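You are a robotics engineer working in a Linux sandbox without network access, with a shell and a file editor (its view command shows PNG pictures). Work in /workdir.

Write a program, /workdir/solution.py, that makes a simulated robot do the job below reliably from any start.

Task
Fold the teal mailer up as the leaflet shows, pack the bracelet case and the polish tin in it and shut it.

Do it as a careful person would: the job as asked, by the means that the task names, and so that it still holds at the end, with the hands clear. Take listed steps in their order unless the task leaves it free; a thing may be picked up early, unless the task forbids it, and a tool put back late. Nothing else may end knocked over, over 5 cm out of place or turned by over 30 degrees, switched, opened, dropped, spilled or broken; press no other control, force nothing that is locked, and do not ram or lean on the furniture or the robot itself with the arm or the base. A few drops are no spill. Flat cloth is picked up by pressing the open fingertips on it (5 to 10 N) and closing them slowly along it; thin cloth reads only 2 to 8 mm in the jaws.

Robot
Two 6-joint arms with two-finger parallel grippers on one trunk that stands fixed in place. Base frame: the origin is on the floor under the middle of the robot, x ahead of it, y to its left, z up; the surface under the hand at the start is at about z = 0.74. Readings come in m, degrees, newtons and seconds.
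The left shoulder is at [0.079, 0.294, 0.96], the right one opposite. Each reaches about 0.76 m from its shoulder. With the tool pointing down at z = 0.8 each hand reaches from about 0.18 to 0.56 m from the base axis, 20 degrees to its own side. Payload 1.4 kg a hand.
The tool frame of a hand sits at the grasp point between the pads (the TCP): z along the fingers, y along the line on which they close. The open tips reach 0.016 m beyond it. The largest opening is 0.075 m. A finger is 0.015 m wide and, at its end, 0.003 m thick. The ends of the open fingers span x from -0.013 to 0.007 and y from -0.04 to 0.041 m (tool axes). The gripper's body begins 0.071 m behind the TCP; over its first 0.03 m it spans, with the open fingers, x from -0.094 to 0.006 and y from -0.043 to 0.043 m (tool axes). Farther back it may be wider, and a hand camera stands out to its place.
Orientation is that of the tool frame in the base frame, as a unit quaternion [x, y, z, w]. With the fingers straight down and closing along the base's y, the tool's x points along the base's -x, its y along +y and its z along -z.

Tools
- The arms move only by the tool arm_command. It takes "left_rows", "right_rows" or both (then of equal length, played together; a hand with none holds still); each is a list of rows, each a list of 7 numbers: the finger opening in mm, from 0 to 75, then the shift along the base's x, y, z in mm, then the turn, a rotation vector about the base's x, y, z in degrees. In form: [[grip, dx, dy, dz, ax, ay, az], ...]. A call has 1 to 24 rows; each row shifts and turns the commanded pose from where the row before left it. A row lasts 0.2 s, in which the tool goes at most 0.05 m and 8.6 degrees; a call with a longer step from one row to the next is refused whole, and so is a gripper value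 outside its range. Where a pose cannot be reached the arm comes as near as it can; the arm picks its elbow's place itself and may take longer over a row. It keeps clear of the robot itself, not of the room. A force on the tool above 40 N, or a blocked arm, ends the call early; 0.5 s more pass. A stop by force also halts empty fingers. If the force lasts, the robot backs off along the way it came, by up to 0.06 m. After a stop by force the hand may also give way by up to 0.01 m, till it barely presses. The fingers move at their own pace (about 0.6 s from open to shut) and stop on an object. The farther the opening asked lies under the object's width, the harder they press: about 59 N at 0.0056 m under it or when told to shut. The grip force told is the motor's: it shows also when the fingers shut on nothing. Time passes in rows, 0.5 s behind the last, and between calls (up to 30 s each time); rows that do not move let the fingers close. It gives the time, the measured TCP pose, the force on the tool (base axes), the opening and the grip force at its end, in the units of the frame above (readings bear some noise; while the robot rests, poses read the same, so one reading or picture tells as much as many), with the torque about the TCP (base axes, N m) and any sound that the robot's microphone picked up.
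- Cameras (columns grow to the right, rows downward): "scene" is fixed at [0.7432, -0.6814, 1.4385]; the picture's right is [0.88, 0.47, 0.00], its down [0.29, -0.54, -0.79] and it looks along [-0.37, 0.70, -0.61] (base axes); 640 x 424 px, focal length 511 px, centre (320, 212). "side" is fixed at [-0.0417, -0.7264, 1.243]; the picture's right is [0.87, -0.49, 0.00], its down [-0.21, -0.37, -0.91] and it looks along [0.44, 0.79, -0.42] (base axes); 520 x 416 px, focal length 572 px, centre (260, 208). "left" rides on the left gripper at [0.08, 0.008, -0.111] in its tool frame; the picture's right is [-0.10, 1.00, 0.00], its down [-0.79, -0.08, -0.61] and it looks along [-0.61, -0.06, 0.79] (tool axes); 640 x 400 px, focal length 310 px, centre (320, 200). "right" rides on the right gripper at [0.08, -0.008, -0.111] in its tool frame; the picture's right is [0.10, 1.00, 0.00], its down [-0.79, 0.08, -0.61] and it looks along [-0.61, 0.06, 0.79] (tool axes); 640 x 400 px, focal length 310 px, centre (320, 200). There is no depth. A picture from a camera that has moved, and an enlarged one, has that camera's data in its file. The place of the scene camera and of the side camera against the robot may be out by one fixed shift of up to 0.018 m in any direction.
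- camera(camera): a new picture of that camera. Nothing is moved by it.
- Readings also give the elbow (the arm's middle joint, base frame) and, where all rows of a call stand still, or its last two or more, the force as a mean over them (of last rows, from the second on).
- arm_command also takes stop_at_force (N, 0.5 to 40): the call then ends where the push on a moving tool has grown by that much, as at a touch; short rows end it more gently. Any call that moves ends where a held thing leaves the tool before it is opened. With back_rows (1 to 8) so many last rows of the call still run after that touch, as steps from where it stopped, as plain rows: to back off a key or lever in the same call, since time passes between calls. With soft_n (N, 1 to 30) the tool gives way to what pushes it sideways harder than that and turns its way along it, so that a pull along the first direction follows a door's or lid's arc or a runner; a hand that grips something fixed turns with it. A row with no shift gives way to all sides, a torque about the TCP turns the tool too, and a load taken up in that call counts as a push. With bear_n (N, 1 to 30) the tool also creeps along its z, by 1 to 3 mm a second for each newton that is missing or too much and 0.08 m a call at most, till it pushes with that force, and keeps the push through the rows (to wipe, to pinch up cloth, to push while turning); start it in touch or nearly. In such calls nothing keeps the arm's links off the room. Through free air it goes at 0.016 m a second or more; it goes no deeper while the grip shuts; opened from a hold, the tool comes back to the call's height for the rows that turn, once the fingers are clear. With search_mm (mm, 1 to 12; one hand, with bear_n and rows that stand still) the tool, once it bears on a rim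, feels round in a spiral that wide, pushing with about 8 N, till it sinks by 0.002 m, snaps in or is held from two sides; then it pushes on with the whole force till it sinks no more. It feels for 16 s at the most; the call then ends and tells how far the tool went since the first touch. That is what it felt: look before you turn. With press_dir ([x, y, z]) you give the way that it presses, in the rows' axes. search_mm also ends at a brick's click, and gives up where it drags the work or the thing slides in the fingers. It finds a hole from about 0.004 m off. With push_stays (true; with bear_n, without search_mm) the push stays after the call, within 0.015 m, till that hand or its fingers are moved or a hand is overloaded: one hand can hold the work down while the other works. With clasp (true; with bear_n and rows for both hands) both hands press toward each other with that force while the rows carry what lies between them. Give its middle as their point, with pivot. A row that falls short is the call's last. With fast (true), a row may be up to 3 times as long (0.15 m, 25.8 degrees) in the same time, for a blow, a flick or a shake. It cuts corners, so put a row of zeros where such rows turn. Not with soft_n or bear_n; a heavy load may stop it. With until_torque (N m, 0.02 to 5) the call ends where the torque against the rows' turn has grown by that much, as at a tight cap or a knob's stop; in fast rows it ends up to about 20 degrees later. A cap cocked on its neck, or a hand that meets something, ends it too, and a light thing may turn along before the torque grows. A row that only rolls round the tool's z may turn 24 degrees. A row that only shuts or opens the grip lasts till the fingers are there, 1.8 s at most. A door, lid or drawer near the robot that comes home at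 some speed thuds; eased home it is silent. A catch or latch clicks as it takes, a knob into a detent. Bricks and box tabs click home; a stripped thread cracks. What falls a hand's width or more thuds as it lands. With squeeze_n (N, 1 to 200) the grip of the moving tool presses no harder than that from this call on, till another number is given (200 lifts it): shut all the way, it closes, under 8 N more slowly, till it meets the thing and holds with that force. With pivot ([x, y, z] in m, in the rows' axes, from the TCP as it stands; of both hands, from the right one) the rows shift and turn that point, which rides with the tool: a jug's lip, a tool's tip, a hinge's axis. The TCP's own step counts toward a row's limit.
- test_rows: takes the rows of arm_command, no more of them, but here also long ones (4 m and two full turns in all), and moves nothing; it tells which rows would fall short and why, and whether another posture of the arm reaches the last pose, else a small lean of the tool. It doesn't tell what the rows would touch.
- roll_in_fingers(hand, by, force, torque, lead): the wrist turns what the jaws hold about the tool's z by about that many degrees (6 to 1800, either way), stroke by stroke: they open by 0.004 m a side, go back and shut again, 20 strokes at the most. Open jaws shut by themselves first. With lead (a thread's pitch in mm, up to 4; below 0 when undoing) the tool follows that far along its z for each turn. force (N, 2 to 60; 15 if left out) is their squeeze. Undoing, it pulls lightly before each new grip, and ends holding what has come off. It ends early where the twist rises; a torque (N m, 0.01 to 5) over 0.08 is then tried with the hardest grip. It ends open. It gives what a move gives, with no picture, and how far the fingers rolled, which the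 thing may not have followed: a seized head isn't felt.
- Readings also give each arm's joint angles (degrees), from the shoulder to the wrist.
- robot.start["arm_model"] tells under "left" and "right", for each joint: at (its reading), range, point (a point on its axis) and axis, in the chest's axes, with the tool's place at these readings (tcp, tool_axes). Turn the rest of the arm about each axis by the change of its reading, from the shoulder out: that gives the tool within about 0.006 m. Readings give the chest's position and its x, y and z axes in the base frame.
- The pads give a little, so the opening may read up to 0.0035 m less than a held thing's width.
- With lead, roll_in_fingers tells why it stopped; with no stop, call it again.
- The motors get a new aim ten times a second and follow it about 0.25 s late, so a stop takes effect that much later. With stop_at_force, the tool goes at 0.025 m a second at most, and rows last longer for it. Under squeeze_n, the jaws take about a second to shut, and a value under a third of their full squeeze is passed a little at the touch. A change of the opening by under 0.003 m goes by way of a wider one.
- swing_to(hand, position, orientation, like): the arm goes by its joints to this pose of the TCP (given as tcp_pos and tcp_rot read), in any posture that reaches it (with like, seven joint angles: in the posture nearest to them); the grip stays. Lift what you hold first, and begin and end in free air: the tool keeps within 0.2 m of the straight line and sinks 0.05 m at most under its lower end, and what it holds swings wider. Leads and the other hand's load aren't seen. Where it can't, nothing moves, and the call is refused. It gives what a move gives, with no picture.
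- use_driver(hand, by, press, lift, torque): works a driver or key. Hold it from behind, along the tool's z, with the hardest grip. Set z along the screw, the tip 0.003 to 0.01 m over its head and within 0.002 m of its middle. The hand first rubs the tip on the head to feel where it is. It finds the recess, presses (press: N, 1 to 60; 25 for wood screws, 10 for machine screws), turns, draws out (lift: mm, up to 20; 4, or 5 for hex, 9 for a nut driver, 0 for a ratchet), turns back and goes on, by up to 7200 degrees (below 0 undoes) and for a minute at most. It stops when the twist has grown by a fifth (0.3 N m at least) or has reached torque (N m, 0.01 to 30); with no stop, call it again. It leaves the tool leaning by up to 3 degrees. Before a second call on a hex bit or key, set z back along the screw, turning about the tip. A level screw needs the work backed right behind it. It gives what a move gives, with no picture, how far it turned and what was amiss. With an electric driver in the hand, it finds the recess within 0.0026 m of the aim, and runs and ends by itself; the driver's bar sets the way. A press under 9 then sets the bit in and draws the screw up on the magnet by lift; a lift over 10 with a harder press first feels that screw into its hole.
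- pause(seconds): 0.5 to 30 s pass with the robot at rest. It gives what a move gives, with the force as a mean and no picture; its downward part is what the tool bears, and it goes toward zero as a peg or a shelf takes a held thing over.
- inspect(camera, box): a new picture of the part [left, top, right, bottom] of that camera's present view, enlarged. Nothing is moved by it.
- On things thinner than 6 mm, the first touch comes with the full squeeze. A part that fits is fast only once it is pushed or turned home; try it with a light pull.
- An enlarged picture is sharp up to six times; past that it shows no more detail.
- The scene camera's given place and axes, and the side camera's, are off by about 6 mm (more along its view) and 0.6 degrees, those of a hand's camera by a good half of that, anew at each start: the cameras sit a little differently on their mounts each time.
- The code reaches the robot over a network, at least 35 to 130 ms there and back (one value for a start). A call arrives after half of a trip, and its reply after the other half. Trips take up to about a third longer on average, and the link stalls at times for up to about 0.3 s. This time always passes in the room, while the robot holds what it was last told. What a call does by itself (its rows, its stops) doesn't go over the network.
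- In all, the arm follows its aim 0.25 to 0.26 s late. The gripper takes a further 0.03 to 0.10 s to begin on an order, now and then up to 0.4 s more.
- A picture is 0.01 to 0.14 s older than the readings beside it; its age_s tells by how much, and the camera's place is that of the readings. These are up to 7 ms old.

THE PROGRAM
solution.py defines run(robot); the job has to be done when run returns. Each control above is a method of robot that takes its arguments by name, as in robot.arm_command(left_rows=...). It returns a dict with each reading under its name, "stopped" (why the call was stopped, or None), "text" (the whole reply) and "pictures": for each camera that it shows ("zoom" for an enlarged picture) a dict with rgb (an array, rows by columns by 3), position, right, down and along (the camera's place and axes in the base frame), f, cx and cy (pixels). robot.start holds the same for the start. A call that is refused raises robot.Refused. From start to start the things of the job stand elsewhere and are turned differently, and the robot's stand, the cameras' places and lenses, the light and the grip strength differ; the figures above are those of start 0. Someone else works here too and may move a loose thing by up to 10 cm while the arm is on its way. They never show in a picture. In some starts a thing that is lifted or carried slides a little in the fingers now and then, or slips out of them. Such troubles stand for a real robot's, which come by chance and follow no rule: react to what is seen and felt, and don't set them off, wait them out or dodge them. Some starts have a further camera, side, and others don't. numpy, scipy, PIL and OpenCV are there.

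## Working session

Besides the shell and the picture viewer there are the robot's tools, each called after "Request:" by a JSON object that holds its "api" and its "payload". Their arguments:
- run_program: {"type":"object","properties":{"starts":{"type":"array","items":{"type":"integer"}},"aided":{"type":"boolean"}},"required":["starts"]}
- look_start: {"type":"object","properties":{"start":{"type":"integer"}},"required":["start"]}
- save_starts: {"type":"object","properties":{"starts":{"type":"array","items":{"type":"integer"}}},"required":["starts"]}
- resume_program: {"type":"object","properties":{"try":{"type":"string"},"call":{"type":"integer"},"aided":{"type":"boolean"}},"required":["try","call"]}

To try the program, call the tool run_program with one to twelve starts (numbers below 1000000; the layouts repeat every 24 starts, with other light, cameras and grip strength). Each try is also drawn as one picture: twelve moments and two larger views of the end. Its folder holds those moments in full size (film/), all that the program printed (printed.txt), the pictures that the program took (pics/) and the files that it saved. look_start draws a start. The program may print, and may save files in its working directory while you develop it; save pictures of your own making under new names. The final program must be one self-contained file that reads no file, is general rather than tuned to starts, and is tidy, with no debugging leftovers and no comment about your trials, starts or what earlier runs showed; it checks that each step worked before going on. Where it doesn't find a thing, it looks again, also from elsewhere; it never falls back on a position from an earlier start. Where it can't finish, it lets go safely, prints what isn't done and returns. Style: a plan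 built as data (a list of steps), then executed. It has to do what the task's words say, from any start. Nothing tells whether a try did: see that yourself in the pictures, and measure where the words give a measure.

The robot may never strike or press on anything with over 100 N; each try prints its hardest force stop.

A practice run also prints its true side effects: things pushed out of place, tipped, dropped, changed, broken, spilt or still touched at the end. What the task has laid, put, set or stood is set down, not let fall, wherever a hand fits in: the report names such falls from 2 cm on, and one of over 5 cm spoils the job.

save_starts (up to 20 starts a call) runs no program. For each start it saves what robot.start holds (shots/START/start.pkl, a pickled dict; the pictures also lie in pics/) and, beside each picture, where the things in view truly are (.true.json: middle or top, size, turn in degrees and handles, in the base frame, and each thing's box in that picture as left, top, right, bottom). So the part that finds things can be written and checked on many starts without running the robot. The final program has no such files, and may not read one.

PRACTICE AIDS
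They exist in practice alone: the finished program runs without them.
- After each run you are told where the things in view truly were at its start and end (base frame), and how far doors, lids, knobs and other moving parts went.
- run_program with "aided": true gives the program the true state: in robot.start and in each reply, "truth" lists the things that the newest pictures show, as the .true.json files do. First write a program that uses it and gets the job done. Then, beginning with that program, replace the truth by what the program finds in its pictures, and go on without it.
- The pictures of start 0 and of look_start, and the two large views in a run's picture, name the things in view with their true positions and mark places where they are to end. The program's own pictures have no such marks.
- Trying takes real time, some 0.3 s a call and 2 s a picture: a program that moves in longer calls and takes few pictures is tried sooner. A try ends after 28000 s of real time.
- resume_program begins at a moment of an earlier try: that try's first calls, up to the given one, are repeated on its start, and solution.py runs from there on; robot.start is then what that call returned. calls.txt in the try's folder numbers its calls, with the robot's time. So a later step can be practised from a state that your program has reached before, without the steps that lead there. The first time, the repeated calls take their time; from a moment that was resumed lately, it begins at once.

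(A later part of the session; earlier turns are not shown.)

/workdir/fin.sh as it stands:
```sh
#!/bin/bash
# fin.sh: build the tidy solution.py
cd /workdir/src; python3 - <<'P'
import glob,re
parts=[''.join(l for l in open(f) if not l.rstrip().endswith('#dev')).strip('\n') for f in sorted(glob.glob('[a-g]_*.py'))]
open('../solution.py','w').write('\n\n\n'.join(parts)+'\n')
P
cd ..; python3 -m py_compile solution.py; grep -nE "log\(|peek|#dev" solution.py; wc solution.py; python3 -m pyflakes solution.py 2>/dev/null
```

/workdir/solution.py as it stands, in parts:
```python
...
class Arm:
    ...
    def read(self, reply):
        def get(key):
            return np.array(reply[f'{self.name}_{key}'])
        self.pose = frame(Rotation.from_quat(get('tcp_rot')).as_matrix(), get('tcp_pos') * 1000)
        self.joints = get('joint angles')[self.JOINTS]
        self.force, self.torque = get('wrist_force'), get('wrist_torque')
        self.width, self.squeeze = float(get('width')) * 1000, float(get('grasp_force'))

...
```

```bash
cd /workdir && sed -n 200,470p src/e_ops.py
```

```text
        self.settle(arm, raised(point, 8))
        self.move({arm: [point, way(point[0], 0, Z * force + brace)]}, step=12)

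    def glide(self, goal):
        """The motions, in its present frame, that first turn the mailer about its middle and then shift it to a place."""
        whole = inv(self.state.place()) @ self.state.place(goal)
        spin, middle = rotvec(whole[:3, :3]), 38 * V
        shift = apply(whole, middle) - middle
        return ([about(middle, spin * s) for s in np.linspace(0, 1, int(abs(spin[2]) / 4) + 2)],
                [about(middle, spin, shift * s) for s in np.linspace(0, 1, int(np.linalg.norm(shift) / 12) + 2)])

    def drag(self, goal, edge):
        """Slide the blank to a place under two fingertips."""
        def plan(arm):
            options, (turning, shifting) = [], self.glide(goal)
            for n in (0, 35, -35):
                for v in (180, 140, 215) if arm is self.back else (-105, -150):
                    ends = [apply(self.state.place() @ M, (n, v, 0)) for M in (turning[0], *shifting[::len(shifting) - 1])]
                    radial = unit((np.mean(ends, 0) - arm.shoulder) * [1, 1, 0])
                    for pitch in (10, 20, 32):
                        spare = arm.margin(*(hand(end + Z * h, radial, lean(radial, pitch)) for end in ends for h in (0, 80)))
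                        merit = min(spare, 8) + min(0, min(end[0] for end in ends) - edge - 30) - 0.01 * len(options)
                        options.append((merit, (n, v, 0), self.local(hand(np.zeros(3), radial, lean(radial, pitch)))))
            _, spot, pose = max(options, key=lambda option: option[0])
            return lambda M, z=0, force=None: way(frame(pose[:3, :3], apply(M, spot) + Z * z - pose[:3, :3] @ TIP), 0, force)
        still = np.eye(4)
        for arm in (self.front, self.back):
            self.approach(arm, plan(arm)(still), 80, squeeze_n=200)
        fingers, phases = {arm: plan(arm) for arm in (self.front, self.back)}, self.glide(goal)
        self.move({arm: [at(still, 80), at(still, 8)] for arm, at in fingers.items()})
        self.move({arm: [at(still), at(still, 0, Z * 5)] for arm, at in fingers.items()}, step=12)
        for moves in phases:
            ways = {arm: [at(M, 0, Z * 5 - np.clip((at(moves[-1])[0] - at(moves[0])[0])[:3, 3] / 4, -2.5, 2.5)) for M in moves]
                    for arm, at in fingers.items()}
            self.move(ways)
            for _ in range(2):
                turn = self.state.place()[:3, :3]
                self.link.follow({arm: [(frame(p=turn @ (self.miss(arm, points[-1]) * [1, 1, 0])) @ arm.command, 0)]
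                                  for arm, points in ways.items()}, step=6)
        self.move({arm: [at(moves[-1], 5)] for arm, at in fingers.items()}, step=12)
        self.move({arm: [at(moves[-1], 100)] for arm, at in fingers.items()})
        self.state.expect('place', goal, [2.5, 7, 7])

    def pinch(self, arm, name, hinge, length, bulk, roll, tilt):
        """Hold the card down with one finger, squeeze the panel's rim with the other and roll the hand to lift it."""
        out, angle = outward(name), self.state[name]
        span = length * cosd(angle) + 4
        opening = min(75, span + 13)
        spot = np.array(hinge, float) + out * (span - opening)

        def at(height, turn, width, grip, force=None):
            return way(hand(spot + Z * height, bulk, lean(out, turn), -out, width), grip, force, spot + Z * height)
        self.approach(arm, at(0, tilt, opening, opening), 45, squeeze_n=200)
        self.move({arm: [at(9, tilt, opening, opening)]})
        spot = spot + self.miss(arm, at(9, tilt, opening, opening)) * [1, 1, 0]
        self.move({arm: [at(0, tilt, opening, opening), at(0, tilt, opening, opening, Z * 15)]}, step=15)
        self.shift(arm, grip=length - 1, rows=3, squeeze_n=11)
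        turns = np.r_[tilt + 1:2:1.5, 2:roll + 1:2.5]
        self.move({arm: [at(0, t, arm.width, length - 1, Z * 15 + out * 4 * min(1, (t - tilt) / 6)) for t in turns]})
        if arm.width > length + 1:
            self.wait(3)
        self.move({arm: [at(0, roll, 75, 75), at(45, roll, 75, 75)]}, squeeze_n=200, step=15)
        self.hover(arm, way(hand(hinge + 90 * Z - 85 * bulk, bulk, lean(bulk, 5)), 75))
        self.disturb()
        self.measure(arm, name, angle + 9, 60)

    def crease(self, arm, name, hinge, length, bulk, peak, pitch, push=0):
        """Lead a lifted panel over with the pad of one open finger, far enough for it to spring back upright."""
        out, hinge, radius = outward(name), np.array(hinge, float), length - 14

        def at(angle, bite=8, push=0):
            if angle <= 90:
                spot = out * (length * cosd(angle) + HALF_CARD - bite * np.clip((80 - angle) / 30, 0, 1))
                spot = spot + Z * max(5, length * sind(angle) - 14)
            else:
                spot = out * (radius * cosd(angle) + HALF_CARD) + Z * (radius * sind(angle) + HALF_CARD)
            return way(hand(hinge + spot, bulk, lean(bulk, pitch), out, 75), 75, lean(out, angle) * push, hinge + spot)
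        angle = max(10, self.state[name] - 18)
        self.approach(arm, at(angle, -7), 50, squeeze_n=200)
        self.move({arm: [at(angle, -7)]})
        self.settle(arm, at(angle, -7))
        points = [at(a, push=push * np.clip((a - 40) / 30, 0, 1)) for a in steps(angle, peak, 9)]
        if push:
            self.lead({arm: points + points[-1:] * 3})
        else:
            self.move({arm: points})
            self.settle(arm, points[-1], 2)
        self.wait(6)
        self.peek('peak', arm)  #dev
        self.move({arm: [at(a, 0) for a in np.linspace(peak, 0.577 * peak - 14, 8)]})
        self.rise(arm)
        self.disturb()
        self.measure(arm, name, 0.55 * peak - 4 + 2 * push)
        for ear in (child for child in CREASES if PANELS[child][0] == name):
            self.state.loosen(ear, 5)

    def grasp_wall(self, arm, name, v, bulk, pitch):
        """Shut the fingers on a side wall; returns the tool's pose there."""
        out = outward(name)

        def at(grip, angle=None):
            angle = self.state[name] if angle is None else angle
            return way(hand((86 + 40 * cosd(angle)) * out + v * V + 28 * Z, bulk, lean(bulk, pitch)), grip)
        self.approach(arm, at(40), 60, squeeze_n=200)
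        self.move({arm: [at(40)]})
        self.settle(arm, at(40))
        self.shift(arm, grip=0, rows=1, squeeze_n=40)
        self.shift(arm, rows=2)
        if not 0.2 < arm.width < 5:
            raise Trouble(f'the fingers did not take the {name}')
        return at(0, 90)[0]

    def hoist(self, arm, wall, pose, bends, holder=None):
        """Lift the tray by its gripped wall while the first panel named stays on the table; the creases bend by so much."""
        name, angles = next(iter(bends)), self.state['creases']
        change = np.array([bends.get(crease, 0) for crease in CREASES])
        lying, held = (list(PANELS).index(n) for n in (name, wall))

        def wall_frame(part):
            frames = CARD.frames(np.eye(4), angles + part * change)
            return inv(frames[lying]) @ frames[held]
        start = CARD.frames(np.eye(4), angles)[lying]
        points = [way(start @ wall_frame(part) @ inv(start @ wall_frame(0)) @ pose, 0) for part in np.linspace(0, 1, 11)]
        self.move({arm: points})
        self.settle(arm, points[-1])
        self.wait(4)
        self.peek('hoisted', arm, half=300)  #dev
        held_fast = arm.width > 0.2
        if holder:
            self.rise(holder, 90)
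        self.move({arm: points[::-1]})
        self.disturb(5)
        self.state.loosen(wall, 3)
        self.state.expect(name, 0.6 * bends[name] - 6, 99)
        if not held_fast:
            raise Trouble(f'the {wall} slipped from the fingers')

    def straighten(self, arm, name):
        """Hold a side wall that has sagged a little beyond upright."""
        pose = self.grasp_wall(arm, name, -10, V, 27)
        _, hinge, axis, _ = PANELS[name]
        point = way(about(hinge, axis * 4) @ pose, 0)
        self.move({arm: [way(pose, 0), point]})
        self.wait(3)
        self.peek('straight', arm)  #dev
        self.let_go(arm)
        self.measure(arm, name, 87)

    def let_go(self, arm):
        self.shift(arm, grip=40, rows=3, squeeze_n=200)
        self.rise(arm, 90)
        self.disturb(6)
        for name in ('near side', 'far side'):
            self.state.loosen(name, 4)

    def ear(self, arm, name, peak):
        """Push an ear round with a fingertip near the table, the hand leaning outward."""
        out, along = outward(PANELS[name][0]), outward(name)

        def at(angle, height=6, clear=0, opening=32, push=0):
            roll, yaw = np.interp(angle, [60, 110], [7, 0]), np.interp(angle, [0, 60], [30 if out[0] > 0 else 10, 35])
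            (ear, face), (line, normal) = ((along * cosd(a) - out * sind(a), out * cosd(a) + along * sind(a)) for a in (angle, yaw))
            spot = 86 * out + 62.2 * along + Z * height + ear * np.interp(angle, [30, 110], [55, 45])
            spot = spot + face * (1 + clear + np.interp(angle - yaw, [0, 60, 120], [0, 8, 7]))
            return way(hand(spot, -line, lean(-line, 32) - normal * sind(roll), normal, opening), opening, face * push)
        start = self.state[name] - 4
        outside = (start, 6, 24, 55) if start < 30 else (start, 6, 12)
        self.approach(arm, at(*outside), 75, squeeze_n=200)
        self.move({arm: [at(*outside)]})
        self.settle(arm, at(*outside))
        self.move({arm: [at(a, push=np.interp(a, [0, 10, 80, 130], [0, 5, 4, 1])) for a in steps(start, peak, 10.5)]})
        self.settle(arm, at(peak))
        self.wait(6)
        self.peek('peak', arm)  #dev
        rest = 0.577 * peak - 10
        self.move({arm: [at(a) for a in np.linspace(peak, rest, 8)] + [at(rest, 80)]})
        self.disturb()
        self.state.loosen(PANELS[name][0], 5)
        self.measure(arm, name, 82)

    @staticmethod
    def on_inner_wall(wall, curl, lever):
        """A point of the inner wall, with the front wall at an angle and the two creases above it bent by so much."""
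        up, top, inner = (lean(-V, 90 + a) for a in (wall, wall + 0.75 * curl, wall + curl))
        return -64.5 * V + 57 * up + 4.7 * top + lever * inner

    def raise_front(self, arm):
        """Slide a fingertip under the lifted front wall and lead it up against the ears."""
        def at(wall, curl=12):
            return way(hand(self.on_inner_wall(wall, curl, 34) + 3 * lean(-V, wall + curl), -N, lean(V, 38)), 0)

        def under(clear):
            angle = self.state['front wall']
            v = -64.5 - 118 * cosd(angle) + (118 * sind(angle) - 16) * 0.58 - 4 - clear
            return way(hand((0, v, 16), -N, lean(V, 38)), 0)
        self.approach(arm, under(42), 70, squeeze_n=200)
        self.move({arm: [under(42)]})
        self.settle(arm, under(42))
        self.move({arm: [under(0)]}, step=20)
        self.move({arm: [at(wall) for wall in np.linspace(40, 87, 8)]}, step=15)
        self.settle(arm, at(87))
        self.wait(5)
        self.peek('up', arm)  #dev
        self.move({arm: [at(wall, 4) for wall in (80, 66, 52, 38)] + [shifted(at(38, 0), (0, -35, 15)), shifted(at(38, 0), (0, -35, 70))]})
        self.disturb()

    def curl(self, arm):
        """Grip the inner wall and roll the hand while bearing down, so that the front wall gives way and the wall top bends."""
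        def at(wall, curl, grip=0, lever=28, push=0):
            along = lean(V, min(40, 90 - wall - curl)) - N * np.tan(np.radians(self.ASLANT))
            return way(hand(self.on_inner_wall(wall, curl, lever), -N, along), grip, Z * push)
        self.approach(arm, at(self.state['front wall'], 1, 40, 85), 0, squeeze_n=200)
        start = self.state['front wall'], 1
        self.move({arm: [at(*start, 40, 85), at(*start, 40)]})
        self.settle(arm, at(*start, 40))
        self.shift(arm, grip=0, rows=1, squeeze_n=40)
        self.shift(arm, rows=2)
        if not 0.2 < arm.width < 4:
            raise Trouble('the fingers did not take the inner wall')
        path = [(*start, 0), (72, 14, 3), (80, 28, 8), (76, 44, 8), (60, 68, 5), (42, 90, 4)]
        for first, last in zip(path, path[1:]):
            self.move({arm: [at(wall, curl, push=push) for wall, curl, push in np.linspace(first, last, 5)[1:]]})
            self.peek('g%d_%d_%d' % last, arm)  #dev
        self.wait(5)
        self.move({arm: [at(wall, curl) for wall, curl in np.linspace((42, 90), (48, 48), 7)[1:]]})
        self.shift(arm, grip=50, rows=3, squeeze_n=200)
        self.withdraw(arm, 60)
        self.disturb(10)

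    def roll_in(self, arm, holder):
        """Roll the inner wall over the ears with one finger, pressing near its crease, while the other backs the front wall."""
        def at(wall, curl, lever):
            spot = self.on_inner_wall(wall, curl, lever) + 3 * lean(-V, wall + curl)
            roll = np.interp(wall + curl, [150, 190, 235], [38, 30, 0])
            gap = 1.5 - (spot + 64.5 * V) @ lean(-V, wall)
            opening = np.interp(wall + curl, [130, 155], [58, min(75, gap / sind(wall + roll))])
            return way(hand(spot, -N, lean(V, roll), V, opening), opening, Z * np.interp(curl, [75, 105], [0, 150 / lever]))

        def through(*stages):
            for first, last in zip(stages, stages[1:]):
                self.move({arm: [at(*stage) for stage in np.linspace(first, last, 6)]})
                self.peek('c%d_%d_%d' % last, arm)  #dev
        start = self.state['front wall'] - 12, min(100, self.state['wall top'] + self.state['inner wall']), 40
        self.approach(arm, at(*start), 70, squeeze_n=200)
        self.move({arm: [at(*start)]})
        self.settle(arm, at(*start))
        through(start, (58, max(start[1], 70), 44), (72, 86, 44), (90, 72, 44))
        self.settle(arm, at(90, 72, 44))
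        self.peek('upright', arm)  #dev
        through((90, 72, 44), (88, 92, 26), (85, 108, 22))
        self.rise(holder, 110)
        self.park(holder)
        through((85, 108, 22), (86, 122, 38), (87, 142, 45))

    @staticmethod
    def astride(height, grip, push=0):
        """The jaws over the front wall, the outer pad against it."""
        return way(hand((0, -65.5, height), -N, -Z, -V, grip), grip, Z * push)

    def latch(self, arm, force):
        """Pinch the two walls together, rub the inner one's tabs into their slots and press the wall top till they click."""
        self.move({arm: [self.astride(20, 38, 3), self.astride(13, 40, 3)]})
        self.move({arm: [self.astride(13, width) for width in (34, 28, 22, 16, 10, 5, 0, 0)]})
        self.peek('pinched', arm)  #dev
        if not 4 < arm.width < 8.5:
            raise Trouble('the fingers do not hold the double wall')
        self.shift(arm, rows=3, squeeze_n=10)
        pinch = self.pose(arm)
        self.move({arm: [way(pinch, 0, Z * force * 2)] * 3}, step=8, stop_at_force=28)
        self.peek('rubbed', arm)  #dev
        self.move({arm: [way(pinch, 0)]}, step=12)
```

```bash
cd /workdir && ./fin.sh && python3 - <<'P'
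import re,ast
src=open('solution.py').read()
tree=ast.parse(src)
names=[n.name for n in ast.walk(tree) if isinstance(n,(ast.FunctionDef,ast.ClassDef))]
for n in set(names):
    if len(re.findall(r'\b'+n+r'\b',src))<2 and n not in('run','__init__','__getitem__'): print('unused',n)
print([ (i+1,l.strip()) for i,l in enumerate(src.splitlines()) if '#' in l and not l.strip().startswith('# --')])
print(max(map(len,src.splitlines())))
P
sed -n 470,646p src/e_ops.py | grep -v '#dev$'
```

```text
288:            logs = np.log(self.rgb + 12)
304:        colours = np.log(sample(self.rgb, pixels[:, None] + offsets[:, None] * normals[:, None]) + 12)
661:        colour = np.log(sample(view.rgb, pixels) + 12)
 1942 11749 98472 solution.py
        self.move({arm: [way(pinch, 0)]}, step=12)
        n, v, _ = apply(self.pose(arm), TIP)
        self.shift(arm, grip=45, rows=3, squeeze_n=200)
        self.rise(arm, 75)
        self.press_top(arm, n, v + 0.5, force)

    def press_top(self, arm, n, v, force):
        """Press the wall top down with the shut fingertips."""
        def top(height, push=0):
            return way(hand((n, v, height), -V * 0.5 - N * 0.86), 0, Z * push)
        self.move({arm: [top(75), top(75), top(66)]})
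        self.settle(arm, top(66))
        self.move({arm: [top(58)] + [top(58, force)] * 4}, step=8)
        self.rise(arm, 110)

    def sweep_flap(self, arm, holder, peak):
        """Put a finger under the flap of the raised lid, have the lid pressed down, and lead the flap over."""
        start = max(15, self.state['flap'])

        def at(angle, back=0, clear=0, push=0):
            panel, face = lean(V, 90 + angle), lean(V, angle)
            spot = (15, 243.5, 0) + panel * np.interp(angle, [20, 70], [30, 37]) + face * (HALF_CARD + clear)
            spot = spot + V * (2.5 * sind(angle) + back) + Z * max(0, 12 - spot[2])
            return way(hand(spot, -N, lean(-V, 34)), 0, face * push)
        if start < 30:
            self.pin(holder, (20, 25), -V, tilt=5, force=7, height=100)
            self.disturb()
            outside = at(0, 30)
            self.approach(arm, outside, 110, squeeze_n=200)
            self.move({arm: [raised(outside, 20), outside]})
            self.settle(arm, outside)
            self.move({arm: [at(0, 5), at(15)]}, step=20)
            self.rise(holder, 85)
        self.pin(holder, (10, 160), -V, tilt=30, force=9, height=85)
        if start >= 30:
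            self.move({arm: [raised(at(start, clear=16), 80), at(start, clear=16)]}, squeeze_n=200)
        points = [at(a, push=np.interp(a, [20, 50], [0, 3])) for a in steps(start, peak, 10)]
        self.lead({arm: points + points[-1:] * 3})
        self.wait(5)
        self.move({arm: [at(a, clear=np.interp(peak - a, [25, 60], [0, 8])) for a in np.linspace(peak, 0.58 * peak - 17, 7)]})
        self.rise(arm, 130)
        self.rise(holder, 120)
        self.disturb(6)
        self.state.loosen('back wall', 4)
        self.state.loosen('lid', 2)

    @staticmethod
    def behind_lid(wall, lid, back=0, push=0):
        """Shut fingertips on the outside of the lid, with its two creases at these angles."""
        face, lever = lean(V, wall + lid), np.interp(wall, [45, 80], [104, 55])
        spot = 64.5 * V + 57 * lean(V, 90 + wall) + lever * lean(V, 90 + wall + lid) + face * (1 + 2.5 * sind(wall + lid)) + V * back
        return way(hand(spot + Z * max(0, 14 - spot[2]), -N, lean(-V, 34) - N * sind(8)), 0, face * push)

    def raise_lid(self, arm, holder):
        """Lead the back wall up against the ears with a fingertip behind the lid, low enough for the wings to clear the ears."""
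        at = self.behind_lid
        self.pin(holder, (20, 20), -V, tilt=35, force=7, height=110)
        self.disturb()
        self.approach(arm, at(0, 0, 45), 130, squeeze_n=200)
        self.move({arm: [raised(at(0, 0, 45), 20), at(0, 0, 45)]})
        self.settle(arm, at(0, 0, 45))
        self.move({arm: [at(0, 0, 5)]}, step=20)
        self.move({arm: [at(a, a / 9, push=np.interp(a, [45, 80], [1.5, 3])) for a in np.linspace(8, 90, 12)]}, step=25)
        self.settle(arm, at(90, 14))
        self.wait(6)
        self.move({arm: [at(a, 4) for a in (85, 75, 60, 40)] + [at(40, 4, 35), raised(at(40, 4, 35), 70)]})
        self.withdraw(holder, 140)
        self.state.expect('back wall', 40, 8)
        self.state.expect('lid', 3, 3)
        self.disturb(6)

    def cradle(self, gape, back=0, push=0):
        """Open jaws over the rear fold: one finger on the lid, the other behind the back wall."""
        wall = min(90, 180 - gape - np.interp(gape, [105, 125], [max(18, self.state['lid']), self.state['lid']]))
        roll = np.clip(gape + 8.5, 30, 39.5)
        lever = min(100, (75 * cosd(roll) - 2 - back) / max(cosd(gape), 0.1))
        face = lean(V, 180 - gape)
        spot = 64.5 * V + 57 * lean(V, 90 + wall) + lever * lean(-V, 90 + gape) + face * 2.5
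        return way(hand(spot, -N, lean(-V, roll) - N * sind(7), -V, 75), 75, face * push, spot)

    def lower_lid(self, arm, holder):
        """Lead the lid over till it is ajar, while the other hand stops the tray from sliding."""
        stop = way(hand((0, -68.5, 42), -N, lean(V, 38)), 0)
        start = max(47, 180 - self.state['back wall'] - self.state['lid'])
        self.approach(holder, shifted(stop, -12 * V), 60, squeeze_n=200)
        self.move({holder: [shifted(stop, -12 * V), stop]}, step=15)
        self.settle(holder, stop)
        self.approach(arm, shifted(self.cradle(start, 12), 60 * V), 70, squeeze_n=200)
        self.move({arm: [shifted(self.cradle(start, 12), V * by) for by in (60, 5)]}, step=25)
        self.move({arm: [self.cradle(gape, 12, push=2) for gape in steps(start, 47, 7)[1:]]}, step=25)
        if self.miss(arm, self.cradle(47, 12))[2] < -20:
            raise Trouble('the lid does not come over')
        path = [self.cradle(gape, back, push=1) for gape, back in ((43, 12), (39, 12), (35, 12), (32, 10), (31, 5), (31, 1), (31, 1), (31, 1))]
        if self.state['lid'] > 25:
            self.lead({arm: path}, 2, 14, step=12)
            path = path[-2:]
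        self.move({holder: [shifted(stop, by) for by in ((0, -20, 0), (0, -60, 25))]}, step=20)
        trims = self.lead({arm: path}, 2, 14, step=12)
        self.state.expect('back wall', 89, 2)
        self.state.expect('lid', 60, 5)
        self.state.loosen('flap', 4)
        self.disturb(6)
        if np.linalg.norm(self.miss(arm, path[-1])) > 15:
            raise Trouble('the lid does not go down')
        return trims[arm]

    def tuck(self, arm, holder, trim, reach):
        """Push the flap's edge in over the front wall and lower the lid behind it; tells whether the flap stays in."""
        def finger(v, z, push=0):
            return way(hand((0, v, z), -N, lean(V, 12) - N * sind(5)), 0, -(V + 0.7 * Z) * push)
        self.approach(arm, finger(-115, 75), 40, squeeze_n=200)
        edge = [(-40 - 49 * cosd(a), 120 - 49 * sind(a)) for a in np.linspace(min(self.state['flap'], 75) - 31, 68, 5)]
        path = [finger(v - 3, max(68, z - 14)) for v, z in edge] + [finger(reach, 68)] * 3
        self.move({arm: [shifted(path[0], -14 * V)]})
        self.settle(arm, shifted(path[0], -14 * V))
        trims = self.lead({arm: path, holder: [self.cradle(31)]}, 2, 22, {arm: np.zeros(3), holder: trim}, step=12)
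        for gape, push in ((27, 3), (23, 5), (20, 7), (18, 8), (17, 9), (17, 10), (17, 11)):
            trims = self.lead({arm: [finger(reach, 66, 2)], holder: [self.cradle(gape, push=push)]}, 1, 24, trims, step=8)
            if self.miss(holder, self.cradle(18))[2] > -1:
                break
        self.move({arm: [finger(-70, 70), finger(-125, 110)], holder: [self.cradle(13, push=5)]}, step=15)
        self.settle(holder, self.cradle(13))
        self.disturb(6)
        self.recognise([{'lid': (lid, 4), 'flap': (flap, 4)} for lid, flap in ((77, 99), (91, 87), (77, 60))], arm)
        return self.state['flap'] > 76

    def bear_down(self, arm):
        """Press the cradled lid down, and take the hand off it."""
        self.lead({arm: [self.cradle(gape, push=5) for gape in (9, 5, 4)]}, 1, 12, step=8)
        self.wait(4)
        self.move({arm: [shifted(self.cradle(5), by) for by in ((0, 4, 5), (0, 20, 35), (0, 70, 120))]}, step=15)
        self.disturb(6)

    def press_lid(self, arm):
        """Press the lid's front fold down; tells whether it gets flush with the wall."""
        def top(height, push=0):
            return way(hand((0, -54, height), -N, lean(-N, 5)), 0, Z * push)
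        self.approach(arm, top(58), 65, squeeze_n=200)
        self.move({arm: [top(75), top(58, 1), top(58, 2)]}, step=10)
        self.settle(arm, top(57))
        self.wait(6)
        flush = self.miss(arm, top(57))[2] > -8
        self.rise(arm, 75)
        self.press_top(arm, 0, -62.5, 6)
        self.rise(arm, 120, 75)
        self.disturb(3)
        return flush

    def boxed(self, camera):
        """Whether the teal in a picture fills the outline of the shut box and nothing sticks out; None if it is hidden."""
        view = self.link.picture(camera)
        self.state.prepare(view, camera)

        def outline(grow, top):
            corners = apply(self.state.place(), box((-87 - grow, 87 + grow), (-65 - grow, 67 + grow), (-grow, top + grow)))
            hull = cv2.convexHull(np.int32(view.project(corners)))
            return cv2.fillConvexPoly(np.zeros(view.teal.shape, np.uint8), hull, 1) > 0
        shown, teal = view.hidden == 0, view.teal > 0.15
        inside, around = outline(-5, 58), outline(40, 130) & ~outline(9, 58)
        if shown[inside].mean() < 0.6 or shown[around].mean() < 0.4:
            return None
        return teal[inside & shown].mean() > 0.75 and (teal & around & shown).sum() < 0.18 * inside.sum()
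```

```bash
cd /workdir && cp solution.py final_v1.py && md5sum solution.py
```

```text
2da8b942533c9f8b458cf7b1885acddb  solution.py
```

Request:
{"api": "run_program", "payload": {"starts": [100,101,102,103,104,105,106,107,108,109,110,111]}}

```text
start 100: the program ran to its end; ended at 878 s after 595 calls; force stops 0; side effects: none; picture: runs/080_start100/film.png
truly, at the start (base frame, m): teal mailer middle [0.482, 0.081, 0.741], turned 165.0 degrees; bracelet case middle [0.533, 0.311, 0.75], turned -148.0 degrees; teal mailer inside top [0.481, 0.08, 0.742], turned 165.0 degrees; polish tin middle [0.366, -0.295, 0.748], turned 25.0 degrees; teal mailer right lid wing middle [0.333, -0.071, 0.741], turned to 0.0 degrees (shut 90.0, open 0.0); teal mailer lid flap middle [0.412, -0.177, 0.741], turned to -0.0 degrees (shut 90.0, open 0.0); teal mailer lid middle [0.434, -0.095, 0.741], turned to -0.0 degrees (shut 90.0, open 0.0); teal mailer right back ear middle [0.347, 0.023, 0.741], turned to 0.0 degrees (shut 90.0, open 0.0); teal mailer back wall middle [0.457, -0.009, 0.741], turned to -0.0 degrees (shut 90.0, open 0.0); teal mailer left lid wing middle [0.533, -0.125, 0.741], turned to 0.0 degrees (shut 90.0, open 0.0); teal mailer right side middle [0.371, 0.111, 0.741], turned to 0.0 degrees (shut 90.0, open 0.0); teal mailer left back ear middle [0.568, -0.037, 0.741], turned to 0.0 degrees (shut 90.0, open 0.0); teal mailer right front ear middle [0.395, 0.199, 0.741], turned to -0.0 degrees (shut 90.0, open 0.0); teal mailer left side middle [0.592, 0.051, 0.741], turned to -0.0 degrees (shut 90.0, open 0.0); teal mailer front wall middle [0.506, 0.171, 0.741], turned to -0.0 degrees (shut 90.0, open 0.0); teal mailer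 wall top middle [0.514, 0.201, 0.741], turned to -0.0 degrees (shut 90.0, open 0.0)
truly, at the end (base frame, m): teal mailer middle [0.414, 0.134, 0.741], turned -177.0 degrees; teal mailer wall top middle [0.411, 0.197, 0.798], turned to 87.6 degrees (shut 90.0, open 0.0); teal mailer front wall middle [0.411, 0.199, 0.77], turned to 89.5 degrees (shut 90.0, open 0.0); teal mailer inner wall middle [0.412, 0.194, 0.77], turned to 91.8 degrees (shut 90.0, open 0.0); teal mailer lid flap middle [0.412, 0.191, 0.77], turned to 86.2 degrees (shut 90.0, open 0.0); teal mailer right lid wing middle [0.333, 0.128, 0.775], turned to 93.1 degrees (shut 90.0, open 0.0); teal mailer lid middle [0.414, 0.129, 0.796], turned to 93.6 degrees (shut 90.0, open 0.0); teal mailer right side middle [0.328, 0.131, 0.77], turned to 89.6 degrees (shut 90.0, open 0.0); teal mailer left side middle [0.5, 0.138, 0.77], turned to 90.4 degrees (shut 90.0, open 0.0); teal mailer back wall middle [0.417, 0.069, 0.77], turned to 88.0 degrees (shut 90.0, open 0.0); copper face plate middle [0.5, -0.65, 0.747], turned -90.0 degrees
truly, parts that move: teal mailer right lid wing turns from 90 (shut) to 0 (open) degrees: 0 at the start, 0 to 158.2 on the way, 93.1 at the end; teal mailer lid flap turns from 90 (shut) to 0 (open) degrees: -0 at the start, -0 to 118.3 on the way, 86.2 at the end; teal mailer lid turns from 90 (shut) to 0 (open) degrees: -0 at the start, -0.6 to 93.7 on the way, 93.6 at the end; teal mailer right back ear turns from 90 (shut) to 0 (open) degrees: 0 at the start, -7 to 150.2 on the way, 89.5 at the end; teal mailer back wall turns from 90 (shut) to 0 (open) degrees: -0 at the start, -10.8 to 90.4 on the way, 88 at the end; teal mailer left lid wing turns from 90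 (shut) to 0 (open) degrees: 0 at the start, 0 to 163.6 on the way, 96.7 at the end; teal mailer right side turns from 90 (shut) to 0 (open) degrees: 0 at the start, 0 to 144.1 on the way, 89.6 at the end; teal mailer left back ear turns from 90 (shut) to 0 (open) degrees: 0 at the start, -3 to 152.6 on the way, 89.5 at the end
The mailer is folded, packed and shut.

start 101: the program ran to its end; ended at 899 s after 586 calls; force stops 0; side effects: none; picture: runs/080_start101/film.png
truly, at the start (base frame, m): teal mailer middle [0.37, 0.046, 0.741], turned -3.0 degrees; bracelet case middle [0.614, 0.385, 0.748], turned 66.0 degrees; teal mailer inside top [0.37, 0.047, 0.742], turned -3.0 degrees; polish tin middle [0.549, -0.308, 0.748], turned 100.0 degrees; copper face plate middle [0.45, -0.6, 0.747], turned -90.0 degrees; straight brass ray middle [0.342, -0.747, 0.745], turned 86.0 degrees; wavy copper ray middle [0.392, -0.752, 0.745], turned 89.0 degrees; straight brass ray middle [0.445, -0.747, 0.745], turned 88.0 degrees; teal mailer lid flap middle [0.382, 0.314, 0.741], turned to -0.0 degrees (shut 90.0, open 0.0); straight brass ray middle [0.498, -0.747, 0.745], turned 87.0 degrees; teal mailer left lid wing middle [0.275, 0.237, 0.741], turned to 0.0 degrees (shut 90.0, open 0.0); wavy copper ray middle [0.547, -0.751, 0.745], turned 90.0 degrees; teal mailer lid middle [0.378, 0.228, 0.741], turned to 0.0 degrees (shut 90.0, open 0.0); teal mailer left back ear middle [0.26, 0.143, 0.741], turned to 0.0 degrees (shut 90.0, open 0.0); teal mailer right lid wing middle [0.482, 0.227, 0.741], turned to 0.0 degrees (shut 90.0, open 0.0); teal mailer inner wall middle [0.363, -0.109, 0.741], turned to -0.0 degrees (shut 90.0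, open 0.0)
truly, at the end (base frame, m): teal mailer middle [0.426, -0.131, 0.741], turned 2.0 degrees; teal mailer wall top middle [0.428, -0.193, 0.798], turned to 88.6 degrees (shut 90.0, open 0.0); teal mailer front wall middle [0.428, -0.195, 0.77], turned to 89.5 degrees (shut 90.0, open 0.0); teal mailer inner wall middle [0.427, -0.19, 0.77], turned to 90.7 degrees (shut 90.0, open 0.0); teal mailer lid flap middle [0.427, -0.187, 0.771], turned to 86.4 degrees (shut 90.0, open 0.0); teal mailer left lid wing middle [0.346, -0.13, 0.775], turned to 96.2 degrees (shut 90.0, open 0.0); teal mailer left side middle [0.34, -0.133, 0.77], turned to 89.5 degrees (shut 90.0, open 0.0); teal mailer lid middle [0.426, -0.125, 0.796], turned to 93.4 degrees (shut 90.0, open 0.0); teal mailer left back ear middle [0.367, -0.07, 0.77], turned to 89.5 degrees (shut 90.0, open 0.0); teal mailer right side middle [0.511, -0.128, 0.77], turned to 90.9 degrees (shut 90.0, open 0.0); teal mailer back wall middle [0.424, -0.065, 0.77], turned to 88.0 degrees (shut 90.0, open 0.0); copper face plate middle [0.45, -0.6, 0.747], turned -90.0 degrees; straight brass ray middle [0.342, -0.747, 0.745], turned 86.0 degrees
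truly, parts that move: teal mailer lid flap turns from 90 (shut) to 0 (open) degrees: -0 at the start, -0 to 114.3 on the way, 86.4 at the end; teal mailer left lid wing turns from 90 (shut) to 0 (open) degrees: 0 at the start, 0 to 164.2 on the way, 96.2 at the end; teal mailer lid turns from 90 (shut) to 0 (open) degrees: 0 at the start, -0.5 to 93.5 on the way, 93.4 at the end; teal mailer left back ear turns from 90 (shut) to 0 (open) degrees: 0 at the start, -17.1 to 155.1 on the way, 89.5 at the end; teal mailer right lid wing turns from 90 (shut) to 0 (open) degrees: 0 at the start, 0 to 161.4 on the way, 92.3 at the end; teal mailer inner wall turns from 90 (shut) to 0 (open) degrees: -0 at the start, -0 to 104.5 on the way, 90.7 at the end; teal mailer left front ear turns from 90 (shut) to 0 (open) degrees: -0 at the start, -16.8 to 150.9 on the way, 89.6 at the end; teal mailer wall top turns from 90 (shut) to 0 (open) degrees: -0 at the start, -0 to 92.6 on the way, 88.6 at the end
The mailer is folded, packed and shut.

start 102: the program ran to its end; ended at 910 s after 630 calls; force stops 0; side effects: none; picture: runs/080_start102/film.png
truly, at the start (base frame, m): teal mailer middle [0.503, 0.014, 0.741], turned 158.0 degrees; bracelet case middle [0.576, 0.343, 0.748], turned 15.0 degrees; teal mailer inside top [0.503, 0.013, 0.742], turned 158.0 degrees; polish tin middle [0.442, -0.44, 0.748], turned -177.0 degrees; teal mailer right lid wing middle [0.336, -0.119, 0.741], turned to 0.0 degrees (shut 90.0, open 0.0); teal mailer right back ear middle [0.363, -0.027, 0.741], turned to 0.0 degrees (shut 90.0, open 0.0); teal mailer lid middle [0.434, -0.155, 0.741], turned to -0.0 degrees (shut 90.0, open 0.0); teal mailer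 right side middle [0.397, 0.058, 0.741], turned to -0.0 degrees (shut 90.0, open 0.0); teal mailer lid flap middle [0.401, -0.234, 0.741], turned to -0.0 degrees (shut 90.0, open 0.0); teal mailer right front ear middle [0.432, 0.142, 0.741], turned to -0.0 degrees (shut 90.0, open 0.0); teal mailer back wall middle [0.468, -0.072, 0.741], turned to -0.0 degrees (shut 90.0, open 0.0); teal mailer left lid wing middle [0.528, -0.198, 0.741], turned to 0.0 degrees (shut 90.0, open 0.0); teal mailer front wall middle [0.539, 0.1, 0.741], turned to -0.0 degrees (shut 90.0, open 0.0); teal mailer wall top middle [0.55, 0.129, 0.741], turned to -0.0 degrees (shut 90.0, open 0.0); teal mailer inner wall middle [0.562, 0.157, 0.741], turned to -0.0 degrees (shut 90.0, open 0.0); teal mailer left back ear middle [0.574, -0.114, 0.741], turned to 0.0 degrees (shut 90.0, open 0.0)
truly, at the end (base frame, m): teal mailer middle [0.459, 0.124, 0.741], turned -177.0 degrees; teal mailer wall top middle [0.456, 0.187, 0.798], turned to 88.0 degrees (shut 90.0, open 0.0); teal mailer front wall middle [0.456, 0.189, 0.77], turned to 89.5 degrees (shut 90.0, open 0.0); teal mailer inner wall middle [0.456, 0.184, 0.77], turned to 91.3 degrees (shut 90.0, open 0.0); teal mailer lid flap middle [0.456, 0.18, 0.768], turned to 85.1 degrees (shut 90.0, open 0.0); teal mailer right side middle [0.373, 0.12, 0.77], turned to 89.7 degrees (shut 90.0, open 0.0); teal mailer right lid wing middle [0.379, 0.117, 0.774], turned to 94.4 degrees (shut 90.0, open 0.0); teal mailer lid middle [0.46, 0.119, 0.795], turned to 94.7 degrees (shut 90.0, open 0.0); teal mailer left side middle [0.545, 0.129, 0.77], turned to 89.7 degrees (shut 90.0, open 0.0); teal mailer right back ear middle [0.406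, 0.059, 0.769], turned to 89.5 degrees (shut 90.0, open 0.0); teal mailer back wall middle [0.463, 0.059, 0.77], turned to 88.0 degrees (shut 90.0, open 0.0)
truly, parts that move: teal mailer right lid wing turns from 90 (shut) to 0 (open) degrees: 0 at the start, 0 to 159.9 on the way, 94.4 at the end; teal mailer right back ear turns from 90 (shut) to 0 (open) degrees: 0 at the start, -9.6 to 155.3 on the way, 89.5 at the end; teal mailer lid turns from 90 (shut) to 0 (open) degrees: -0 at the start, -0.4 to 94.8 on the way, 94.7 at the end; teal mailer right side turns from 90 (shut) to 0 (open) degrees: -0 at the start, -0.2 to 145.4 on the way, 89.7 at the end; teal mailer lid flap turns from 90 (shut) to 0 (open) degrees: -0 at the start, -0 to 116.8 on the way, 85.1 at the end; teal mailer right front ear turns from 90 (shut) to 0 (open) degrees: -0 at the start, -9.3 to 150.7 on the way, 89.6 at the end; teal mailer back wall turns from 90 (shut) to 0 (open) degrees: -0 at the start, -11 to 90.5 on the way, 88 at the end; teal mailer left lid wing turns from 90 (shut) to 0 (open) degrees: 0 at the start, 0 to 166.2 on the way, 97.5 at the end
The mailer is folded, packed and shut.

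start 103: the program ran to its end; ended at 1008 s after 666 calls; force stops 0; side effects: none; picture: runs/080_start103/film.png
truly, at the start (base frame, m): teal mailer middle [0.482, -0.027, 0.741], turned 160.0 degrees; bracelet case middle [0.528, 0.293, 0.748], turned -37.0 degrees; teal mailer inside top [0.481, -0.028, 0.742], turned 160.0 degrees; polish tin middle [0.57, -0.374, 0.748], turned -124.0 degrees; teal mailer lid flap middle [0.392, -0.28, 0.741], turned to -0.0 degrees (shut 90.0, open 0.0); teal mailer right lid wing middle [0.322, -0.168, 0.741], turned to 0.0 degrees (shut 90.0, open 0.0); teal mailer lid middle [0.421, -0.199, 0.741], turned to -0.0 degrees (shut 90.0, open 0.0); copper face plate middle [0.5, -0.7, 0.747], turned -90.0 degrees
truly, at the end (base frame, m): teal mailer middle [0.443, 0.186, 0.741], turned -166.0 degrees; bracelet case middle [0.452, 0.16, 0.75], turned 13.0 degrees; teal mailer inside top [0.444, 0.185, 0.742], turned -166.0 degrees; polish tin middle [0.436, 0.216, 0.75], turned -167.0 degrees; teal mailer wall top middle [0.428, 0.247, 0.798], turned to 90.1 degrees (shut 90.0, open 0.0); teal mailer right front ear middle [0.373, 0.234, 0.769], turned to 89.6 degrees (shut 90.0, open 0.0); teal mailer front wall middle [0.428, 0.249, 0.77], turned to 89.5 degrees (shut 90.0, open 0.0); teal mailer inner wall middle [0.429, 0.244, 0.77], turned to 89.2 degrees (shut 90.0, open 0.0); teal mailer left front ear middle [0.484, 0.261, 0.77], turned to 89.6 degrees (shut 90.0, open 0.0); teal mailer right side middle [0.36, 0.166, 0.77], turned to 89.7 degrees (shut 90.0, open 0.0); teal mailer right lid wing middle [0.384, 0.083, 0.849], turned to 90.1 degrees (shut 90.0, open 0.0); teal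 mailer lid flap middle [0.465, 0.099, 0.916], turned to 67.5 degrees (shut 90.0, open 0.0); teal mailer left side middle [0.527, 0.207, 0.77], turned to 89.3 degrees (shut 90.0, open 0.0); teal mailer right back ear middle [0.403, 0.112, 0.769], turned to 88.6 degrees (shut 90.0, open 0.0); teal mailer lid middle [0.469, 0.082, 0.844], turned to 37.6 degrees (shut 90.0, open 0.0); teal mailer left lid wing middle [0.541, 0.122, 0.849], turned to 96.8 degrees (shut 90.0, open 0.0)
truly, parts that move: teal mailer lid flap turns from 90 (shut) to 0 (open) degrees: -0 at the start, -0 to 121.6 on the way, 67.5 at the end; teal mailer right lid wing turns from 90 (shut) to 0 (open) degrees: 0 at the start, 0 to 158.5 on the way, 90.1 at the end; teal mailer lid turns from 90 (shut) to 0 (open) degrees: -0 at the start, -0.9 to 66.9 on the way, 37.6 at the end; teal mailer right front ear turns from 90 (shut) to 0 (open) degrees: -0 at the start, -5.2 to 155 on the way, 89.6 at the end; teal mailer right side turns from 90 (shut) to 0 (open) degrees: -0 at the start, -0 to 142.3 on the way, 89.7 at the end; teal mailer front wall turns from 90 (shut) to 0 (open) degrees: -0 at the start, -0.2 to 91 on the way, 89.5 at the end; teal mailer wall top turns from 90 (shut) to 0 (open) degrees: -0 at the start, -0 to 103 on the way, 90.1 at the end; teal mailer left lid wing turns from 90 (shut) to 0 (open) degrees: 0 at the start, 0 to 164.6 on the way, 96.8 at the end
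Could not lead the lid over and tuck the flap in: the lid does not come over.
Not done: lead the lid over and tuck the flap in; press the lid shut.

start 104: the program ran to its end; ended at 957 s after 675 calls; force stops 0; side effects: none; picture: runs/080_start104/film.png
truly, at the start (base frame, m): teal mailer middle [0.421, 0.046, 0.741], turned 167.0 degrees; bracelet case middle [0.548, 0.357, 0.748], turned -2.0 degrees; teal mailer inside top [0.421, 0.045, 0.742], turned 167.0 degrees; polish tin middle [0.363, -0.313, 0.748], turned 94.0 degrees; teal mailer right lid wing middle [0.277, -0.111, 0.741], turned to 0.0 degrees (shut 90.0, open 0.0); teal mailer right back ear middle [0.289, -0.017, 0.741], turned to 0.0 degrees (shut 90.0, open 0.0); teal mailer lid middle [0.379, -0.132, 0.741], turned to -0.0 degrees (shut 90.0, open 0.0); teal mailer back wall middle [0.399, -0.045, 0.741], turned to -0.0 degrees (shut 90.0, open 0.0); teal mailer right front ear middle [0.331, 0.161, 0.741], turned to -0.0 degrees (shut 90.0, open 0.0); teal mailer lid flap middle [0.359, -0.215, 0.741], turned to -0.0 degrees (shut 90.0, open 0.0); teal mailer right side middle [0.309, 0.072, 0.741], turned to -0.0 degrees (shut 90.0, open 0.0); teal mailer left lid wing middle [0.479, -0.159, 0.741], turned to 0.0 degrees (shut 90.0, open 0.0); teal mailer front wall middle [0.442, 0.137, 0.741], turned to -0.0 degrees (shut 90.0, open 0.0); teal mailer left back ear middle [0.511, -0.069, 0.741], turned to 0.0 degrees (shut 90.0, open 0.0); teal mailer wall top middle [0.449, 0.167, 0.741], turned to -0.0 degrees (shut 90.0, open 0.0); teal mailer inner wall middle [0.456, 0.196, 0.741], turned to -0.0 degrees (shut 90.0, open 0.0)
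truly, at the end (base frame, m): teal mailer middle [0.429, 0.126, 0.741], turned 175.0 degrees; teal mailer wall top middle [0.434, 0.188, 0.798], turned to 90.1 degrees (shut 90.0, open 0.0); teal mailer front wall middle [0.434, 0.191, 0.77], turned to 89.5 degrees (shut 90.0, open 0.0); teal mailer inner wall middle [0.434, 0.186, 0.77], turned to 89.4 degrees (shut 90.0, open 0.0); teal mailer lid flap middle [0.434, 0.182, 0.769], turned to 85.6 degrees (shut 90.0, open 0.0); teal mailer right lid wing middle [0.348, 0.13, 0.774], turned to 93.9 degrees (shut 90.0, open 0.0); teal mailer right side middle [0.343, 0.133, 0.77], turned to 89.7 degrees (shut 90.0, open 0.0); teal mailer lid middle [0.429, 0.121, 0.796], turned to 94.2 degrees (shut 90.0, open 0.0); teal mailer left side middle [0.515, 0.119, 0.77], turned to 90.1 degrees (shut 90.0, open 0.0); teal mailer back wall middle [0.424, 0.061, 0.77], turned to 88.1 degrees (shut 90.0, open 0.0); copper face plate middle [0.5, -0.65, 0.747], turned -90.0 degrees
truly, parts that move: teal mailer right lid wing turns from 90 (shut) to 0 (open) degrees: 0 at the start, 0 to 158.7 on the way, 93.9 at the end; teal mailer right back ear turns from 90 (shut) to 0 (open) degrees: 0 at the start, -6.4 to 154.9 on the way, 90.7 at the end; teal mailer lid turns from 90 (shut) to 0 (open) degrees: -0 at the start, -0.8 to 94.7 on the way, 94.2 at the end; teal mailer back wall turns from 90 (shut) to 0 (open) degrees: -0 at the start, -13.9 to 90.5 on the way, 88.1 at the end; teal mailer right front ear turns from 90 (shut) to 0 (open) degrees: -0 at the start, -6.4 to 149.3 on the way, 89.6 at the end; teal mailer lid flap turns from 90 (shut) to 0 (open) degrees: -0 at the start, -0 to 116.7 on the way, 85.6 at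 the end; teal mailer right side turns from 90 (shut) to 0 (open) degrees: -0 at the start, -0 to 143.6 on the way, 89.7 at the end; teal mailer left lid wing turns from 90 (shut) to 0 (open) degrees: 0 at the start, 0 to 167.1 on the way, 98.1 at the end
The mailer is folded, packed and shut.

start 105: the program ran to its end; ended at 896 s after 584 calls; force stops 0; side effects: none; picture: runs/080_start105/film.png
truly, at the start (base frame, m): teal mailer middle [0.504, -0.074, 0.741], turned 18.0 degrees; bracelet case middle [0.656, 0.294, 0.748], turned 42.0 degrees; teal mailer inside top [0.504, -0.072, 0.742], turned 18.0 degrees; polish tin middle [0.496, -0.424, 0.748], turned -58.0 degrees; teal mailer left side middle [0.395, -0.11, 0.741], turned to -0.0 degrees (shut 90.0, open 0.0); teal mailer left front ear middle [0.424, -0.196, 0.741], turned to -0.0 degrees (shut 90.0, open 0.0); teal mailer left back ear middle [0.367, -0.022, 0.741], turned to 0.0 degrees (shut 90.0, open 0.0); teal mailer front wall middle [0.533, -0.162, 0.741], turned to -0.0 degrees (shut 90.0, open 0.0); teal mailer lid flap middle [0.42, 0.181, 0.741], turned to -0.0 degrees (shut 90.0, open 0.0); teal mailer left lid wing middle [0.347, 0.071, 0.741], turned to 0.0 degrees (shut 90.0, open 0.0); teal mailer wall top middle [0.543, -0.191, 0.741], turned to -0.0 degrees (shut 90.0, open 0.0); teal mailer back wall middle [0.475, 0.015, 0.741], turned to -0.0 degrees (shut 90.0, open 0.0); teal mailer inner wall middle [0.553, -0.22, 0.741], turned to -0.0 degrees (shut 90.0, open 0.0); teal mailer lid middle [0.447, 0.1, 0.741], turned to -0.0 degrees (shut 90.0, open 0.0)
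truly, at the end (base frame, m): teal mailer middle [0.431, -0.152, 0.741], turned 3.0 degrees; teal mailer wall top middle [0.434, -0.214, 0.798], turned to 88.5 degrees (shut 90.0, open 0.0); teal mailer front wall middle [0.434, -0.217, 0.77], turned to 89.5 degrees (shut 90.0, open 0.0); teal mailer inner wall middle [0.434, -0.212, 0.77], turned to 90.9 degrees (shut 90.0, open 0.0); teal mailer lid flap middle [0.434, -0.208, 0.768], turned to 85.0 degrees (shut 90.0, open 0.0); teal mailer left side middle [0.345, -0.156, 0.77], turned to 89.7 degrees (shut 90.0, open 0.0); teal mailer left lid wing middle [0.35, -0.153, 0.774], turned to 95.5 degrees (shut 90.0, open 0.0); teal mailer lid middle [0.431, -0.146, 0.795], turned to 94.7 degrees (shut 90.0, open 0.0); teal mailer right side middle [0.517, -0.148, 0.77], turned to 90.3 degrees (shut 90.0, open 0.0); teal mailer back wall middle [0.427, -0.086, 0.77], turned to 88.0 degrees (shut 90.0, open 0.0); copper face plate middle [0.5, -0.65, 0.747], turned -90.0 degrees
truly, parts that move: teal mailer left side turns from 90 (shut) to 0 (open) degrees: -0 at the start, -0.2 to 145.1 on the way, 89.7 at the end; teal mailer left front ear turns from 90 (shut) to 0 (open) degrees: -0 at the start, -8.7 to 157.1 on the way, 89.6 at the end; teal mailer left back ear turns from 90 (shut) to 0 (open) degrees: 0 at the start, -9 to 159.1 on the way, 89.8 at the end; teal mailer front wall turns from 90 (shut) to 0 (open) degrees: -0 at the start, -0.1 to 91 on the way, 89.5 at the end; teal mailer lid flap turns from 90 (shut) to 0 (open) degrees: -0 at the start, -0 to 122.5 on the way, 85 at the end; teal mailer left lid wing turns from 90 (shut) to 0 (open) degrees: 0 at the start, 0 to 160.9 on the way, 95.5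 at the end; teal mailer wall top turns from 90 (shut) to 0 (open) degrees: -0 at the start, -0 to 96.7 on the way, 88.5 at the end; teal mailer back wall turns from 90 (shut) to 0 (open) degrees: -0 at the start, -11 to 90.5 on the way, 88 at the end
The mailer is folded, packed and shut.

start 106: the program ran to its end; ended at 863 s after 592 calls; force stops 0; side effects: none; picture: runs/080_start106/film.png
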